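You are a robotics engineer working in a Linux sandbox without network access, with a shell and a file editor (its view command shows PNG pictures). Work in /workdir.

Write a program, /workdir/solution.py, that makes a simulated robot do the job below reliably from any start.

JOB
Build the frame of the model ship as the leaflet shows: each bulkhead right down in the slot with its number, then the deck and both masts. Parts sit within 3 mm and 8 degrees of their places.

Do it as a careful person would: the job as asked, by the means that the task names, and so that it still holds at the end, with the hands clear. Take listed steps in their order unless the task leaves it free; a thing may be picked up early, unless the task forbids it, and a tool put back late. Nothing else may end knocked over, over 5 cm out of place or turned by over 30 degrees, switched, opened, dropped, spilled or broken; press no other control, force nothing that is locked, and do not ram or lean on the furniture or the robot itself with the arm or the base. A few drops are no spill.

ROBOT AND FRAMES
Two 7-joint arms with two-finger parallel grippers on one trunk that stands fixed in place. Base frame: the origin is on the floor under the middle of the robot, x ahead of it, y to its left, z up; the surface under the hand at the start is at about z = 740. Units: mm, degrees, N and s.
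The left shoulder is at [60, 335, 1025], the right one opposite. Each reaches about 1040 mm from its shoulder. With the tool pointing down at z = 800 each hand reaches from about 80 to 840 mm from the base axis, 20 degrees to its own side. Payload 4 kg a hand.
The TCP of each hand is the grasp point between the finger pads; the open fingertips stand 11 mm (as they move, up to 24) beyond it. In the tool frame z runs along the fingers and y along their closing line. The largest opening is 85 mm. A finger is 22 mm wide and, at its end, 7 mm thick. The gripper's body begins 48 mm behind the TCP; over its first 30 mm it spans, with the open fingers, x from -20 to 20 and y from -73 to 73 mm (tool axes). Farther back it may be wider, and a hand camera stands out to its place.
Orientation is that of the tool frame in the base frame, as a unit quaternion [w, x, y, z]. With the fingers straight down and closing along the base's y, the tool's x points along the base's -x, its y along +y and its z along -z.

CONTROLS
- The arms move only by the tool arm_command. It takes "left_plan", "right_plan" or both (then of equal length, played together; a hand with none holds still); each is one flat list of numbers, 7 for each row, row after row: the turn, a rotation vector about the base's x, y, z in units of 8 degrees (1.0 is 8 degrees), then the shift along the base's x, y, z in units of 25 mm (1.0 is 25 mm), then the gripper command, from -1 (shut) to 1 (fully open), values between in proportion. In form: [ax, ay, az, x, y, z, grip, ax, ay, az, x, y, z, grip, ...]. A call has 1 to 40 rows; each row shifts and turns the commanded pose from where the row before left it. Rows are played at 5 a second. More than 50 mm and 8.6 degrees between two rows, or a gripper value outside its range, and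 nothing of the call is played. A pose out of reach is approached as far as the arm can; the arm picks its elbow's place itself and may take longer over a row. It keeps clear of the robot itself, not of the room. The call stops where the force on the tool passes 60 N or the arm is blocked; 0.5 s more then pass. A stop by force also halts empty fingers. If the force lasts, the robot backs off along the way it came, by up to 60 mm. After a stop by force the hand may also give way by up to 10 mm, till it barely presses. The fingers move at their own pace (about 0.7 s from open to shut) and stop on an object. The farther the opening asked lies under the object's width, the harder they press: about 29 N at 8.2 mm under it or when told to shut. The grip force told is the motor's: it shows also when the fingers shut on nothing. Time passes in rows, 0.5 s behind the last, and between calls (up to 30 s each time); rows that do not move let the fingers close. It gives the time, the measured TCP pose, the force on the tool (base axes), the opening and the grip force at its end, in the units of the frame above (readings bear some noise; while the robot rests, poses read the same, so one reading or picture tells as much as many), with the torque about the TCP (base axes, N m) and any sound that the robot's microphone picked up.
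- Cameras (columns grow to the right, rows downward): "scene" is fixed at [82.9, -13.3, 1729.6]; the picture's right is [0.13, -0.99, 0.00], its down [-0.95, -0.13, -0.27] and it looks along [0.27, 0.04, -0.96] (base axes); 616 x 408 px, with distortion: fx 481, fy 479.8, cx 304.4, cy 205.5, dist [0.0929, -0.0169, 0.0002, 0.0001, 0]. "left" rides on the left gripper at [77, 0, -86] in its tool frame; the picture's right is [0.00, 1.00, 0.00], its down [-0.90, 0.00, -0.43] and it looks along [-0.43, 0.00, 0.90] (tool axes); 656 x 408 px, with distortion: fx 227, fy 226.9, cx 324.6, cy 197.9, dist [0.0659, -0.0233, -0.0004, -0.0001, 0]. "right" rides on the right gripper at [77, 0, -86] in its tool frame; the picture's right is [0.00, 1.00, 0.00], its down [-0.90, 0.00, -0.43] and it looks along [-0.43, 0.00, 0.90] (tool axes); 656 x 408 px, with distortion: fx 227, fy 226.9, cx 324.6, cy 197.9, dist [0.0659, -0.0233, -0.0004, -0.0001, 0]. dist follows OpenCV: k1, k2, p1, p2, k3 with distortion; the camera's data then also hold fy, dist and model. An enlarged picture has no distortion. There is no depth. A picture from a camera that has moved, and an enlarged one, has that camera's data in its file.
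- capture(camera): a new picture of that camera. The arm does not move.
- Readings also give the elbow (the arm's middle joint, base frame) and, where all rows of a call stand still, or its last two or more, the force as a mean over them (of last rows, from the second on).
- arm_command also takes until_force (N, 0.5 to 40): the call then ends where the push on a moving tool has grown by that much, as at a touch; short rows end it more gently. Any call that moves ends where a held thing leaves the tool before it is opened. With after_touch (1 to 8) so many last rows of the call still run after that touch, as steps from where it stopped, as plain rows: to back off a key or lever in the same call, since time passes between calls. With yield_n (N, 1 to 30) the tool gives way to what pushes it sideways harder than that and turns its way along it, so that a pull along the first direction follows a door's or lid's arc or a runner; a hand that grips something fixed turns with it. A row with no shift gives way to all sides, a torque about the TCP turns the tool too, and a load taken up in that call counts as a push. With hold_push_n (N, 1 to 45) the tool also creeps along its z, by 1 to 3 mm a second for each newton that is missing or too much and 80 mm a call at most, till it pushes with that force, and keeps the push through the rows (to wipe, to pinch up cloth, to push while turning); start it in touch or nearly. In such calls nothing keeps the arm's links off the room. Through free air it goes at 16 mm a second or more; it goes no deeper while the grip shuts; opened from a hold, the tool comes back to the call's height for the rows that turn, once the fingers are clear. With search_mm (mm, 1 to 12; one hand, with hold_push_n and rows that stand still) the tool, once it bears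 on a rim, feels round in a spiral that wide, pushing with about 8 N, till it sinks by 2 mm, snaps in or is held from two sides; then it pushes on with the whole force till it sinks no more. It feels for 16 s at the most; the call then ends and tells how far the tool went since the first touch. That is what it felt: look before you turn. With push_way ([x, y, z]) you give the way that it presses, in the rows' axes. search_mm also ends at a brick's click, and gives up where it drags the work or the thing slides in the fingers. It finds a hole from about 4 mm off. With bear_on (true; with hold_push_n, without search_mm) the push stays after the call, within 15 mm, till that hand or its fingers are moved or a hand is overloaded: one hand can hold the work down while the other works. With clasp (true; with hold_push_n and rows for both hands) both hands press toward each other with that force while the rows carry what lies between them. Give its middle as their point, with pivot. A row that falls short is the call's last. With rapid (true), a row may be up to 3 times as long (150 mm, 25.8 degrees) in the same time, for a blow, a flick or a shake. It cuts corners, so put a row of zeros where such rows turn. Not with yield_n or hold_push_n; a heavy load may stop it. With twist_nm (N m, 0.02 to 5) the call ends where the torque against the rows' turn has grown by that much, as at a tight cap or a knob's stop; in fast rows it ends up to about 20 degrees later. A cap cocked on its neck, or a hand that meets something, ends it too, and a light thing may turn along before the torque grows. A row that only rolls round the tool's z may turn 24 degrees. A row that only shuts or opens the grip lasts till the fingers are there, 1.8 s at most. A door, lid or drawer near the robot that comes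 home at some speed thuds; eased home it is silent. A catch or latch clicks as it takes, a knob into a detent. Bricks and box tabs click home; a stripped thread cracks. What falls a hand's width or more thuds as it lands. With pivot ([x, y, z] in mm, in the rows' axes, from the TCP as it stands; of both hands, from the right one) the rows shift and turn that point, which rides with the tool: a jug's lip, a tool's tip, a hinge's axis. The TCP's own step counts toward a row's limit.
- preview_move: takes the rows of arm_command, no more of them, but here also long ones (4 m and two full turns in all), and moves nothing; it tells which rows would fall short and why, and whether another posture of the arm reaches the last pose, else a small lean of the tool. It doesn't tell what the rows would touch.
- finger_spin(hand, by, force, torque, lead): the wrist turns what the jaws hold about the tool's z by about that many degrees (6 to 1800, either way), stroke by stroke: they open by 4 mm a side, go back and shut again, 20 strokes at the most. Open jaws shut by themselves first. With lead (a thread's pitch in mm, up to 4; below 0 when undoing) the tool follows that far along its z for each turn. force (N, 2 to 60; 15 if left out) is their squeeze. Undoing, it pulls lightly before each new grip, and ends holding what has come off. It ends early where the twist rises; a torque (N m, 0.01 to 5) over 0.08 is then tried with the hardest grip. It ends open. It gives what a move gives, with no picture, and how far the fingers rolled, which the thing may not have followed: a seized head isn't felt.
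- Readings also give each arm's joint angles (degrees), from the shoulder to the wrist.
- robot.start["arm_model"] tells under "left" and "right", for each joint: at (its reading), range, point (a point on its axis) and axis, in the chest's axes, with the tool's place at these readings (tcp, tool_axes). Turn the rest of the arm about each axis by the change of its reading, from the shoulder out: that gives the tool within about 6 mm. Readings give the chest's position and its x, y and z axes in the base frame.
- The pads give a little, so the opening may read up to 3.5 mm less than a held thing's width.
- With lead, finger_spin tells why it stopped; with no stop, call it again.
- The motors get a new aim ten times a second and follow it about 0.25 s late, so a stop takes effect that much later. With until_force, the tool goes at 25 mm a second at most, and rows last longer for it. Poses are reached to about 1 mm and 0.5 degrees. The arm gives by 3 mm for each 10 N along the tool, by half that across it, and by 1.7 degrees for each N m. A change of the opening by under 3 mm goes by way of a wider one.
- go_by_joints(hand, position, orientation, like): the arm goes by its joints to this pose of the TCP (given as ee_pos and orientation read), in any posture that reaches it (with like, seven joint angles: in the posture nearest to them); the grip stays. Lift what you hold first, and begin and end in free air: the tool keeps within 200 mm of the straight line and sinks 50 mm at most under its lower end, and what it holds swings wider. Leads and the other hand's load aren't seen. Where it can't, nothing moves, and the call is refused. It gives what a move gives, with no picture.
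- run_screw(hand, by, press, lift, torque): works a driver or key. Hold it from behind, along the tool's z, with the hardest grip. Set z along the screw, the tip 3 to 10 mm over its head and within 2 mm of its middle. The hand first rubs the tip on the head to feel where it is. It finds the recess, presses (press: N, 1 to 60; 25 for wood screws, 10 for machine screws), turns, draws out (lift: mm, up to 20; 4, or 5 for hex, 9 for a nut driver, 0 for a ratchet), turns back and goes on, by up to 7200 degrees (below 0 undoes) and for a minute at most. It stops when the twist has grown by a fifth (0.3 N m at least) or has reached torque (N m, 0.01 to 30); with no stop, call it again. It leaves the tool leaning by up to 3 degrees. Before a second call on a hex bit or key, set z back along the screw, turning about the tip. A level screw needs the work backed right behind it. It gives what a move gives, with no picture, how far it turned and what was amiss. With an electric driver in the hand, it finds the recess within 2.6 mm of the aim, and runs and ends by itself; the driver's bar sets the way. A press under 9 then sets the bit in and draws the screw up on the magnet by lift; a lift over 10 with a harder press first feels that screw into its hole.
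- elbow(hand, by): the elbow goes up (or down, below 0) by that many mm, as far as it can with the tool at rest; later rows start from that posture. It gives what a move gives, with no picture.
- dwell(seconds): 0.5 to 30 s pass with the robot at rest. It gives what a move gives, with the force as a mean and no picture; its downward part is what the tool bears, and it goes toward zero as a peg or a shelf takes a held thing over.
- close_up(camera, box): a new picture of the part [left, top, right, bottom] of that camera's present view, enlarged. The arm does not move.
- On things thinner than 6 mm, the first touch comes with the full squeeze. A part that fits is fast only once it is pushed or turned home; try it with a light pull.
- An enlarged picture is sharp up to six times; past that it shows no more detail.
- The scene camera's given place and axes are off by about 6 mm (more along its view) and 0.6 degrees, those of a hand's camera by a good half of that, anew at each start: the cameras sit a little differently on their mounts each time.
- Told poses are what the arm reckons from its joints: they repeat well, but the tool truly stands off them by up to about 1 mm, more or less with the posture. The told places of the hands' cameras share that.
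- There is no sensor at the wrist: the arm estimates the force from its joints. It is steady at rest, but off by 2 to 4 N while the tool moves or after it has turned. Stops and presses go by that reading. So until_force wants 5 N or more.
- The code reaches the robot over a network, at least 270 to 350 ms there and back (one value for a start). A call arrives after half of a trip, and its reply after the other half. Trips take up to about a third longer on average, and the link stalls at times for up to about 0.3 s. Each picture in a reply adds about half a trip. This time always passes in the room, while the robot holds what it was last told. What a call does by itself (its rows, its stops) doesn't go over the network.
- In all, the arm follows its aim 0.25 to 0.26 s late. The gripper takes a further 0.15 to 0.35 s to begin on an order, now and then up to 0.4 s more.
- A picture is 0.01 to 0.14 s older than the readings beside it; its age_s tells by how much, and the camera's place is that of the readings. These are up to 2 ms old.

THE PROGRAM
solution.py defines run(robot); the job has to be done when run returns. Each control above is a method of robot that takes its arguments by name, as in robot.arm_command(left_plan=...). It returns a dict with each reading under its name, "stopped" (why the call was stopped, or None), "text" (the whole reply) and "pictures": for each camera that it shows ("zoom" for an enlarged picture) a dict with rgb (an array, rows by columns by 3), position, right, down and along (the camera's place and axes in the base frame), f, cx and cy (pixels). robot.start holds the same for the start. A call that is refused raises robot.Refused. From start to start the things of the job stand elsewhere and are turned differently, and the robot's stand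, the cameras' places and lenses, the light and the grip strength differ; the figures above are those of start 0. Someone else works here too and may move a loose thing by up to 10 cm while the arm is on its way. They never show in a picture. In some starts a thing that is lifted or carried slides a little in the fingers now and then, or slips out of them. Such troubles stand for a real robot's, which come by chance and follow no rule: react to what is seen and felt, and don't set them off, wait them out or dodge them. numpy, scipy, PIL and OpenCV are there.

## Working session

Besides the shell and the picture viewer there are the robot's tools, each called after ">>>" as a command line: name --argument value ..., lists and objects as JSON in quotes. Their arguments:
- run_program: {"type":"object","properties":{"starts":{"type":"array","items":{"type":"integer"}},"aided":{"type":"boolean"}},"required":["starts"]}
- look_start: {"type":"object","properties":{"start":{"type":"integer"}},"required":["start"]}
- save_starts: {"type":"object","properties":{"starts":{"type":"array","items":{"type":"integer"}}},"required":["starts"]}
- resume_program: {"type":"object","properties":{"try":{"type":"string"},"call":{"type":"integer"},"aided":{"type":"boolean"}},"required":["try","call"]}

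Start 0 reads:
t: 0.0
left_ee_pos: [441.0, 129.1, 1069.9]
left_orientation: [0.0, 0.0, 1.0, 0.0]
left_wrist_force: [0.0, 0.0, 0.0]
left_torque: [0.0, 0.0, 0.0]
left_grip_width: 85.0
left_grip_force: 0.0
left_joint angles: [4.1, 19.9, -34.0, 81.4, 11.1, 82.0, 141.9]
left_elbow: [200.0, 326.3, 1421.9]
right_ee_pos: [498.3, -216.8, 1054.3]
right_orientation: [0.0, 0.0, 1.0, 0.0]
right_wrist_force: [0.0, 0.0, 0.0]
right_torque: [0.0, 0.0, 0.0]
right_grip_width: 85.0
right_grip_force: 0.0
right_joint angles: [-19.6, 29.7, -56.8, 79.1, 24.6, 84.2, 143.9]
right_elbow: [248.9, -406.0, 1393.0]
chest position: [0.0, 0.0, 1024.8]
chest axes: [[1.0, 0.0, 0.0], [0.0, 1.0, 0.0], [0.0, 0.0, 1.0]]
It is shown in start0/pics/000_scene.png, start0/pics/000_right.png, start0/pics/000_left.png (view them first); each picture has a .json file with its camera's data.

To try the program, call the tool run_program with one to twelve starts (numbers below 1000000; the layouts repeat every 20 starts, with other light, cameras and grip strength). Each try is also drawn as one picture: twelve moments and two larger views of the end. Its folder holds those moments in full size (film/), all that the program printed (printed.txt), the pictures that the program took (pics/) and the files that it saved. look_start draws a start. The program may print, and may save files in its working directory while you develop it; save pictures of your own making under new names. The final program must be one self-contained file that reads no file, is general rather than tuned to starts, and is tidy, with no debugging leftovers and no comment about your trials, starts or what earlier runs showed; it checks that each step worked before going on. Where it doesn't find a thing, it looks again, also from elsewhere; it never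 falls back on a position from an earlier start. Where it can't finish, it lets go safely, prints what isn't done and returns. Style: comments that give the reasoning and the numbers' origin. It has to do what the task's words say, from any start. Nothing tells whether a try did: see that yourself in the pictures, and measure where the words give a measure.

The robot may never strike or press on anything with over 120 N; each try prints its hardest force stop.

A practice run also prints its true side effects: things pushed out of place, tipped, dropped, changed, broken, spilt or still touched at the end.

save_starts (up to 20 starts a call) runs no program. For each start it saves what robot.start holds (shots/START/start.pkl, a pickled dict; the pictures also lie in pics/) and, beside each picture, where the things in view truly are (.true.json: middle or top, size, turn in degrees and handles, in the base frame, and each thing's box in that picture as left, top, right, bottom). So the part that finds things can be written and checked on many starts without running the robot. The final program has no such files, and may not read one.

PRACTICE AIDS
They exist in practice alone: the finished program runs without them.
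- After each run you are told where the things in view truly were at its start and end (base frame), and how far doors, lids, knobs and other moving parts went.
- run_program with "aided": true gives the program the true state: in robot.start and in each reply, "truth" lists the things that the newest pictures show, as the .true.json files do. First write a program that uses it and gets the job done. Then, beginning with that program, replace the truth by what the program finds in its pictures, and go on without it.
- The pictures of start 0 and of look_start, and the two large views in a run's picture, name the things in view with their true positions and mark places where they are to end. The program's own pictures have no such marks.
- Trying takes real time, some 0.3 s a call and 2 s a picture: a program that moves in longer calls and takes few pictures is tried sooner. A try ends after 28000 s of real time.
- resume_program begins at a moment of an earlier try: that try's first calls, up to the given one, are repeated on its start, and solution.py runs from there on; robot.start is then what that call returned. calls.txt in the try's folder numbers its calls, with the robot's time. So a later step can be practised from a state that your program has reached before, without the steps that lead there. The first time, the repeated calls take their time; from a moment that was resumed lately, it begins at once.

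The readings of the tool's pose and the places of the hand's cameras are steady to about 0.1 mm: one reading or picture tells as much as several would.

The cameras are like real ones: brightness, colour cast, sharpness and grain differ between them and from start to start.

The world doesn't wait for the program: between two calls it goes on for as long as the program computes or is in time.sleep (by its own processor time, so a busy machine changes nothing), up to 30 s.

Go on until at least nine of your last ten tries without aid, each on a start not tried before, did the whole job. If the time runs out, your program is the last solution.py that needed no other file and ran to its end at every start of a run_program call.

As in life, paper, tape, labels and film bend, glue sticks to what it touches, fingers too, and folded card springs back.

```bash
cd /workdir; ls -laR . | head -50; cat start0/pics/*.json; nproc; free -g; python3 -c "import cv2, scipy, numpy; print(cv2.__version__, scipy.__version__, numpy.__version__)"
```

```text
.:
total 16
drwxr-xr-x  4 agent agent 4096 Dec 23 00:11 .
drwxr-xr-x 22 root  root  4096 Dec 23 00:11 ..
drwxr-xr-x  2 agent agent 4096 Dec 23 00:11 pics
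drwxr-xr-x  3 agent agent 4096 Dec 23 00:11 start0

./pics:
total 8
drwxr-xr-x 2 agent agent 4096 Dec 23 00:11 .
drwxr-xr-x 4 agent agent 4096 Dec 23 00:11 ..

./start0:
total 12
drwxr-xr-x 3 agent agent 4096 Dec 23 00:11 .
drwxr-xr-x 4 agent agent 4096 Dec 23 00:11 ..
drwxr-xr-x 2 agent agent 4096 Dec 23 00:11 pics

./start0/pics:
total 1116
drwxr-xr-x 2 agent agent   4096 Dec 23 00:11 .
drwxr-xr-x 3 agent agent   4096 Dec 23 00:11 ..
-rw-r--r-- 1 agent agent    275 Jan  1  1970 000_left.json
-rw-r--r-- 1 agent agent 377991 Jan  1  1970 000_left.png
-rw-r--r-- 1 agent agent    276 Jan  1  1970 000_right.json
-rw-r--r-- 1 agent agent 328802 Jan  1  1970 000_right.png
-rw-r--r-- 1 agent agent    273 Jan  1  1970 000_scene.json
-rw-r--r-- 1 agent agent 405806 Jan  1  1970 000_scene.png
{"position": [364.1, 129.2, 1155.3], "right": [0.0018, 1.0, -0.0007], "down": [0.9017, -0.0012, 0.4323], "along": [0.4323, -0.0014, -0.9017], "f": 227.0, "cx": 324.6, "cy": 197.9, "fy": 226.9, "dist": [0.0659, -0.0233, -0.0004, -0.0001, 0], "model": "radial", "age_s": 0.017}{"position": [421.4, -216.9, 1140.6], "right": [0.0015, 1.0, -0.0012], "down": [0.9021, -0.0009, 0.4318], "along": [0.4318, -0.0017, -0.9021], "f": 227.0, "cx": 324.6, "cy": 197.9, "fy": 226.9, "dist": [0.0659, -0.0233, -0.0004, -0.0001, 0], "model": "radial", "age_s": 0.016}{"position": [82.9, -13.3, 1729.6], "right": [0.1318, -0.9913, 0.0], "down": [-0.9543, -0.1269, -0.2707], "along": [0.2684, 0.0357, -0.9627], "f": 481.0, "cx": 304.4, "cy": 205.5, "fy": 479.8, "dist": [0.0929, -0.0169, 0.0002, 0.0001, 0], "model": "radial", "age_s": 0.045}2
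               total        used        free      shared  buff/cache   available
Mem:               3           0           3           0           0           3
Swap:              0           0           0
4.12.0 1.16.1 2.3.5
```

View /workdir/start0/pics/000_scene.png

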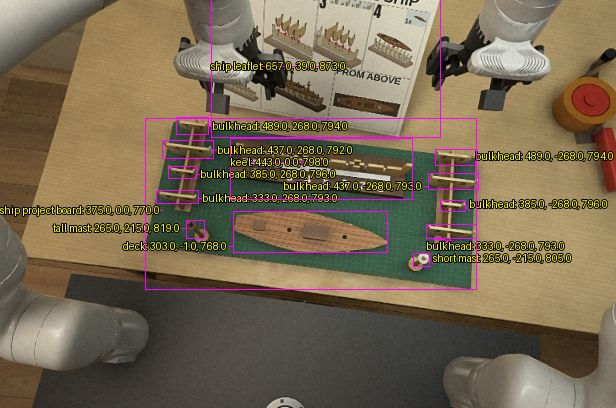

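View /workdir/start0/pics/000_right.png

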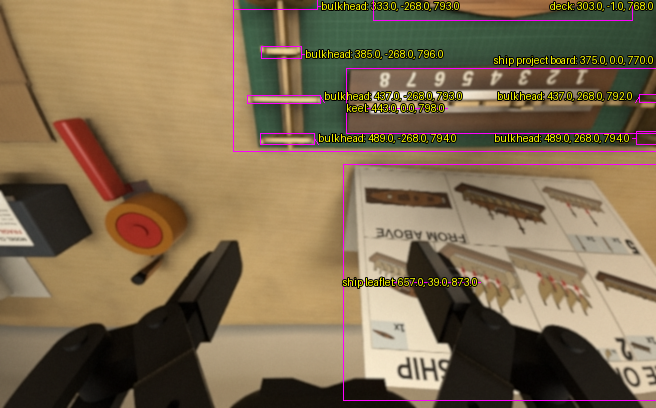

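View /workdir/start0/pics/000_left.png

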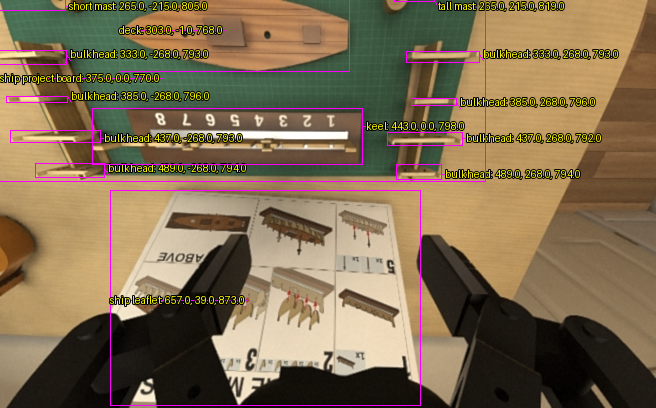

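>>> save_starts --starts '[0,1,2,3,4,5,6,7,8,9,10,11,12,13,14,15,16,17,18,19]'

```text
shots/0: start.pkl, pics/000_scene.true.json, pics/000_right.true.json, pics/000_left.true.json
shots/1: start.pkl, pics/000_scene.true.json, pics/000_right.true.json, pics/000_left.true.json
shots/2: start.pkl, pics/000_scene.true.json, pics/000_right.true.json, pics/000_left.true.json
shots/3: start.pkl, pics/000_scene.true.json, pics/000_right.true.json, pics/000_left.true.json
shots/4: start.pkl, pics/000_scene.true.json, pics/000_right.true.json, pics/000_left.true.json
shots/5: start.pkl, pics/000_scene.true.json, pics/000_right.true.json, pics/000_left.true.json
shots/6: start.pkl, pics/000_scene.true.json, pics/000_right.true.json, pics/000_left.true.json
shots/7: start.pkl, pics/000_scene.true.json, pics/000_right.true.json, pics/000_left.true.json
shots/8: start.pkl, pics/000_scene.true.json, pics/000_right.true.json, pics/000_left.true.json
shots/9: start.pkl, pics/000_scene.true.json, pics/000_right.true.json, pics/000_left.true.json
shots/10: start.pkl, pics/000_scene.true.json, pics/000_right.true.json, pics/000_left.true.json
shots/11: start.pkl, pics/000_scene.true.json, pics/000_right.true.json, pics/000_left.true.json
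shots/12: start.pkl, pics/000_scene.true.json, pics/000_right.true.json, pics/000_left.true.json
shots/13: start.pkl, pics/000_scene.true.json, pics/000_right.true.json, pics/000_left.true.json
shots/14: start.pkl, pics/000_scene.true.json, pics/000_right.true.json, pics/000_left.true.json
shots/15: start.pkl, pics/000_scene.true.json, pics/000_right.true.json, pics/000_left.true.json
shots/16: start.pkl, pics/000_scene.true.json, pics/000_right.true.json, pics/000_left.true.json
shots/17: start.pkl, pics/000_scene.true.json, pics/000_right.true.json, pics/000_left.true.json
shots/18: start.pkl, pics/000_scene.true.json, pics/000_right.true.json, pics/000_left.true.json
shots/19: start.pkl, pics/000_scene.true.json, pics/000_right.true.json, pics/000_left.true.json
```

```bash
cd /workdir; ls shots/0/pics; cat shots/0/pics/000_scene.true.json; echo; python3 -c "
import pickle
s=pickle.load(open('shots/0/start.pkl','rb'))
for k,v in s.items():
    if k=='pictures':
        for c,p in v.items(): print(c,{a:(b if a!='rgb' else b.shape) for a,b in p.items()})
    else: print(k,v)
"
```

```text
000_left.json
000_left.png
000_left.true.json
000_right.json
000_right.png
000_right.true.json
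000_scene.json
000_scene.png
000_scene.true.json
{"time_s": 0.0, "things": [{"name": "bulkhead", "centre": [385.0, 268.0, 796.0], "size": [5.0, 52.0, 53.0], "yaw": 0.0, "tilt": 0, "foot_top_z": [770.0, 823.0], "box": [168, 166, 196, 178]}, {"name": "bulkhead", "centre": [489.0, -268.0, 794.0], "size": [5.0, 72.0, 57.0], "yaw": 0.0, "tilt": 0, "foot_top_z": [766.0, 823.0], "box": [435, 149, 475, 165]}, {"name": "bulkhead", "centre": [333.0, -268.0, 793.0], "size": [5.0, 86.0, 60.0], "yaw": 0.0, "tilt": 0, "foot_top_z": [763.0, 823.0], "box": [426, 224, 476, 238]}, {"name": "bulkhead", "centre": [437.0, 268.0, 792.0], "size": [5.0, 96.0, 61.0], "yaw": 0.0, "tilt": 0, "foot_top_z": [762.0, 823.0], "box": [162, 140, 213, 158]}, {"name": "bulkhead", "centre": [437.0, -268.0, 793.0], "size": [5.0, 90.0, 60.0], "yaw": 0.0, "tilt": 0, "foot_top_z": [763.0, 823.0], "box": [428, 173, 478, 189]}, {"name": "bulkhead", "centre": [333.0, 268.0, 793.0], "size": [5.0, 78.0, 59.0], "yaw": 0.0, "tilt": 0, "foot_top_z": [764.0, 823.0], "box": [156, 190, 198, 203]}, {"name": "bulkhead", "centre": [489.0, 268.0, 794.0], "size": [5.0, 62.0, 57.0], "yaw": 0.0, "tilt": 0, "foot_top_z": [766.0, 823.0], "box": [176, 117, 208, 134]}, {"name": "bulkhead", "centre": [385.0, -268.0, 796.0], "size": [5.0, 44.0, 54.0], "yaw": 0.0, "tilt": 0, "foot_top_z": [769.0, 823.0], "box": [440, 200, 465, 211]}, {"name": "deck", "centre": [303.0, -1.0, 768.0], "size": [313.0, 85.0, 18.0], "yaw": -90.0, "tilt": 0, "foot_top_z": [759.0, 777.0], "box": [233, 211, 387, 252]}, {"name": "tall mast", "centre": [265.0, 215.0, 819.0], "size": [20.0, 20.0, 135.0], "yaw": -90.0, "tilt": 0, "foot_top_z": [751.0, 886.0], "box": [186, 220, 204, 238]}, {"name": "short mast", "centre": [265.0, -215.0, 805.0], "size": [20.0, 20.0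, 108.0], "yaw": -90.0, "tilt": 0, "foot_top_z": [751.0, 859.0], "box": [413, 253, 429, 266]}, {"name": "keel", "centre": [443.0, 0.0, 798.0], "size": [364.0, 84.0, 94.0], "yaw": -90.0, "tilt": 0, "foot_top_z": [751.0, 845.0], "box": [230, 138, 412, 199]}, {"name": "ship leaflet", "centre": [657.0, 39.0, 873.0], "size": [420.0, 193.0, 265.0], "yaw": -94.0, "tilt": 0, "foot_top_z": [740.0, 1005.0], "box": [211, -2, 440, 137]}, {"name": "ship project board", "centre": [375.0, 0.0, 770.0], "size": [660.0, 280.0, 61.0], "yaw": -90.0, "tilt": 0, "foot_top_z": [740.0, 801.0], "box": [145, 118, 476, 289]}]}
stopped None
text t: 0.0
left_ee_pos: [441.0, 129.1, 1069.9]
left_orientation: [0.0, 0.0, 1.0, 0.0]
left_wrist_force: [0.0, 0.0, 0.0]
left_torque: [0.0, 0.0, 0.0]
left_grip_width: 85.0
left_grip_force: 0.0
left_joint angles: [4.1, 19.9, -34.0, 81.4, 11.1, 82.0, 141.9]
left_elbow: [200.0, 326.3, 1421.9]
right_ee_pos: [498.3, -216.8, 1054.3]
right_orientation: [0.0, 0.0, 1.0, 0.0]
right_wrist_force: [0.0, 0.0, 0.0]
right_torque: [0.0, 0.0, 0.0]
right_grip_width: 85.0
right_grip_force: 0.0
right_joint angles: [-19.6, 29.7, -56.8, 79.1, 24.6, 84.2, 143.9]
right_elbow: [248.9, -406.0, 1393.0]
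chest position: [0.0, 0.0, 1024.8]
chest axes: [[1.0, 0.0, 0.0], [0.0, 1.0, 0.0], [0.0, 0.0, 1.0]]
t 0.0
left_ee_pos [441.0, 129.1, 1069.9]
left_orientation [0.0, 0.0, 1.0, 0.0]
left_wrist_force [0.0, 0.0, 0.0]
left_torque [0.0, 0.0, 0.0]
left_grip_width 85.0
left_grip_force 0.0
left_joint angles [4.1, 19.9, -34.0, 81.4, 11.1, 82.0, 141.9]
left_elbow [200.0, 326.3, 1421.9]
right_ee_pos [498.3, -216.8, 1054.3]
right_orientation [0.0, 0.0, 1.0, 0.0]
right_wrist_force [0.0, 0.0, 0.0]
right_torque [0.0, 0.0, 0.0]
right_grip_width 85.0
right_grip_force 0.0
right_joint angles [-19.6, 29.7, -56.8, 79.1, 24.6, 84.2, 143.9]
right_elbow [248.9, -406.0, 1393.0]
chest position [0.0, 0.0, 1024.8]
chest axes [[1.0, 0.0, 0.0], [0.0, 1.0, 0.0], [0.0, 0.0, 1.0]]
scene {'position': array([  82.9,  -13.3, 1729.6]), 'right': array([ 0.1318, -0.9913,  0.    ]), 'down': array([-0.9543, -0.1269, -0.2707]), 'along': array([ 0.2684,  0.0357, -0.9627]), 'f': 481.0, 'cx': 304.4, 'cy': 205.5, 'fy': 479.8, 'dist': array([ 0.0929, -0.0169,  0.0002,  0.0001,  0.    ]), 'model': 'radial', 'age_s': 0.045, 'rgb': (408, 616, 3)}
right {'position': array([ 421.4, -216.9, 1140.6]), 'right': array([ 0.0015,  1.    , -0.0012]), 'down': array([ 9.021e-01, -9.000e-04,  4.318e-01]), 'along': array([ 0.4318, -0.0017, -0.9021]), 'f': 227.0, 'cx': 324.6, 'cy': 197.9, 'fy': 226.9, 'dist': array([ 0.0659, -0.0233, -0.0004, -0.0001,  0.    ]), 'model': 'radial', 'age_s': 0.016, 'rgb': (408, 656, 3)}
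left {'position': array([ 364.1,  129.2, 1155.3]), 'right': array([ 1.8e-03,  1.0e+00, -7.0e-04]), 'down': array([ 0.9017, -0.0012,  0.4323]), 'along': array([ 0.4323, -0.0014, -0.9017]), 'f': 227.0, 'cx': 324.6, 'cy': 197.9, 'fy': 226.9, 'dist': array([ 0.0659, -0.0233, -0.0004, -0.0001,  0.    ]), 'model': 'radial', 'age_s': 0.017, 'rgb': (408, 656, 3)}
arm_model {'left': {'at': [4.14, 19.92, -34.03, 81.38, 11.11, 82.04, 141.93], 'range': [[-175.0, 175.0], [-126.0, 126.0], [-175.0, 175.0], [2.0, 145.0], [-175.0, 175.0], [-117.0, 117.0], [-175.0, 175.0]], 'point': [[60.0, 330.0, -128.4], [60.4, 335.4, 0.0], [132.3, 336.5, 197.8], [200.1, 326.3, 396.8], [358.8, 193.9, 369.2], [441.3, 129.1, 354.6], [441.2, 128.9, 187.1]], 'axis': [[0.0, 0.0, -1.0], [0.0722, 0.9974, 0.0], [0.3398, -0.0246, 0.9402], [0.5846, 0.7886, -0.1907], [0.7793, -0.6112, -0.1383], [0.6171, 0.7869, 0.0002], [0.0003, 0.0, -1.0]], 'slides': [False, False, False, False, False, False, False], 'tcp': [441.3, 128.9, 45.1], 'tool_axes': [[-1.0, 0.0006, -0.0003], [0.0006, 1.0, 0.0], [0.0003, 0.0, -1.0]]}, 'right': {'at': [-19.62, 29.66, -56.82, 79.07, 24.62, 84.2, 143.91], 'range': [[-175.0, 175.0], [-126.0, 126.0], [-175.0, 175.0], [2.0, 145.0], [-175.0, 175.0], [-117.0, 117.0], [-175.0, 175.0]], 'point': [[60.0, -330.0, -128.4], [58.2, -335.1, 0.0], [154.1, -376.0, 182.8], [249.0, -406.2, 368.3], [413.4, -279.2, 349.8], [498.5, -217.0, 339.1], [498.4, -216.9, 171.7]], 'axis': [[0.0, 0.0, 1.0], [0.3358, 0.9419, 0.0], [-0.4662, 0.1662, -0.869], [-0.5013, 0.7597, 0.4142], [-0.8041, -0.5858, 0.1011], [-0.5888, 0.8083, -0.0002], [-0.0001, 0.0002, 1.0]], 'slides': [False, False, False, False, False, False, False], 'tcp': [498.4, -216.9, 29.6], 'tool_axes': [[-1.0, 0.0003, -0.0001], [0.0003, 1.0, -0.0002], [0.0001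, -0.0002, -1.0]]}}
```

```bash
cd /workdir; mkdir -p w; python3 -c "
import pickle,numpy as np,cv2
ims=[]
for i in range(20):
    s=pickle.load(open(f'shots/{i}/start.pkl','rb'))
    im=s['pictures']['scene']['rgb'][:,:,::-1].copy()
    cv2.putText(im,str(i),(5,25),0,0.8,(0,255,255),2)
    ims.append(cv2.resize(im,(616,408)))
    print(i,im.shape,s['pictures']['left']['rgb'].shape,s['pictures']['scene']['position'],s['pictures']['scene']['f'],s['pictures']['left']['f'],s['left_ee_pos'],s['right_ee_pos'],s['chest position'])
for k in range(2):
    a=ims[k*9:k*9+9]
    cv2.imwrite(f'w/m{k}.png',np.vstack([np.hstack(a[j*3:j*3+3]) for j in range(3)]))
"
```

```text
0 (408, 616, 3) (408, 656, 3) [  82.9  -13.3 1729.6] 481.0 227.0 [441.0, 129.1, 1069.9] [498.3, -216.8, 1054.3] [0.0, 0.0, 1024.8]
1 (408, 616, 3) (408, 656, 3) [  59.3  -22.7 1708.4] 530.8 227.0 [509.8, 188.3, 1015.2] [469.1, -274.0, 1030.1] [-0.1, -0.0, 1024.8]
2 (408, 616, 3) (408, 656, 3) [  76.4 -148.3 1719.1] 508.3 227.0 [500.8, 211.2, 1024.1] [463.7, -283.3, 1063.0] [-0.1, 0.1, 1024.7]
3 (408, 616, 3) (408, 656, 3) [ 210.  -128.7 1745.5] 365.4 227.0 [538.1, 73.1, 1058.5] [422.3, -342.4, 1088.9] [-0.0, 0.1, 1024.8]
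4 (408, 616, 3) (408, 656, 3) [  93.    -7.9 1704.9] 430.5 227.0 [412.4, 203.7, 1091.0] [502.2, -208.1, 1007.8] [-0.2, 0.0, 1024.8]
5 (408, 616, 3) (408, 656, 3) [ 120.2  245.  1717.2] 418.8 227.0 [489.8, 236.4, 1011.2] [439.6, -134.1, 1062.7] [-0.1, -0.0, 1024.7]
6 (408, 616, 3) (408, 656, 3) [ 173.3   13.3 1738.8] 459.3 227.0 [433.7, 154.3, 1071.7] [467.9, -276.3, 1059.1] [0.1, -0.1, 1024.8]
7 (408, 616, 3) (408, 656, 3) [  69.1  155.3 1726.5] 513.1 227.0 [468.0, 276.0, 1014.5] [440.7, -132.6, 1079.9] [-0.0, 0.0, 1024.9]
8 (408, 616, 3) (408, 656, 3) [ 190.5   86.1 1763.6] 419.9 227.0 [527.9, 129.4, 1010.1] [470.4, -272.4, 1062.4] [0.2, 0.0, 1024.9]
9 (408, 616, 3) (408, 656, 3) [ 190.6  -42.8 1736.1] 477.6 227.0 [512.2, 182.7, 1003.1] [465.7, -280.0, 1053.1] [-0.1, -0.0, 1024.8]
10 (408, 616, 3) (408, 656, 3) [ 125.1 -232.5 1710.6] 388.3 227.0 [452.9, 82.2, 1082.0] [523.1, -345.5, 999.1] [0.1, 0.1, 1024.8]
11 (408, 616, 3) (408, 656, 3) [ 199.9 -174.5 1711. ] 356.3 227.0 [425.5, 174.3, 1061.3] [489.7, -236.6, 1063.0] [-0.0, 0.0, 1024.8]
12 (408, 616, 3) (408, 656, 3) [ 209.6  -62.6 1737.6] 487.2 227.0 [454.8, 69.2, 1055.2] [451.8, -300.9, 1089.5] [0.1, -0.2, 1024.9]
13 (408, 616, 3) (408, 656, 3) [  92.2   82.  1723.5] 494.2 227.0 [472.5, 268.2, 1077.6] [436.1, -145.8, 1046.7] [0.3, -0.1, 1024.9]
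14 (408, 616, 3) (408, 656, 3) [   1.6 -399.9 1528.9] 458.0 227.0 [417.3, 192.9, 1108.0] [468.7, -275.4, 1089.4] [0.0, 0.3, 1024.8]
15 (408, 616, 3) (408, 656, 3) [ 153.4 -154.8 1728.5] 402.5 227.0 [448.3, 99.9, 1088.6] [453.6, -299.0, 1089.2] [0.0, 0.1, 1024.7]
16 (408, 616, 3) (408, 656, 3) [-279.1  978.8 2121.3] 537.9 227.0 [511.6, 362.5, 1022.6] [449.9, -97.3, 1085.6] [-0.0, 0.0, 1024.7]
17 (408, 616, 3) (408, 656, 3) [  96.9   75.2 1753.3] 480.9 227.0 [517.7, 164.4, 1021.9] [500.4, -213.8, 1052.3] [-0.0, 0.1, 1025.0]
18 (408, 616, 3) (408, 656, 3) [  35.9  -45.2 1696.4] 412.3 227.0 [404.3, 219.1, 1102.2] [442.5, -125.5, 1089.5] [-0.1, 0.0, 1024.9]
19 (408, 616, 3) (408, 656, 3) [ 127.7  -66.5 1746.6] 373.3 227.0 [506.5, 196.6, 1045.5] [403.2, -221.3, 1098.3] [-0.0, -0.0, 1024.7]
```

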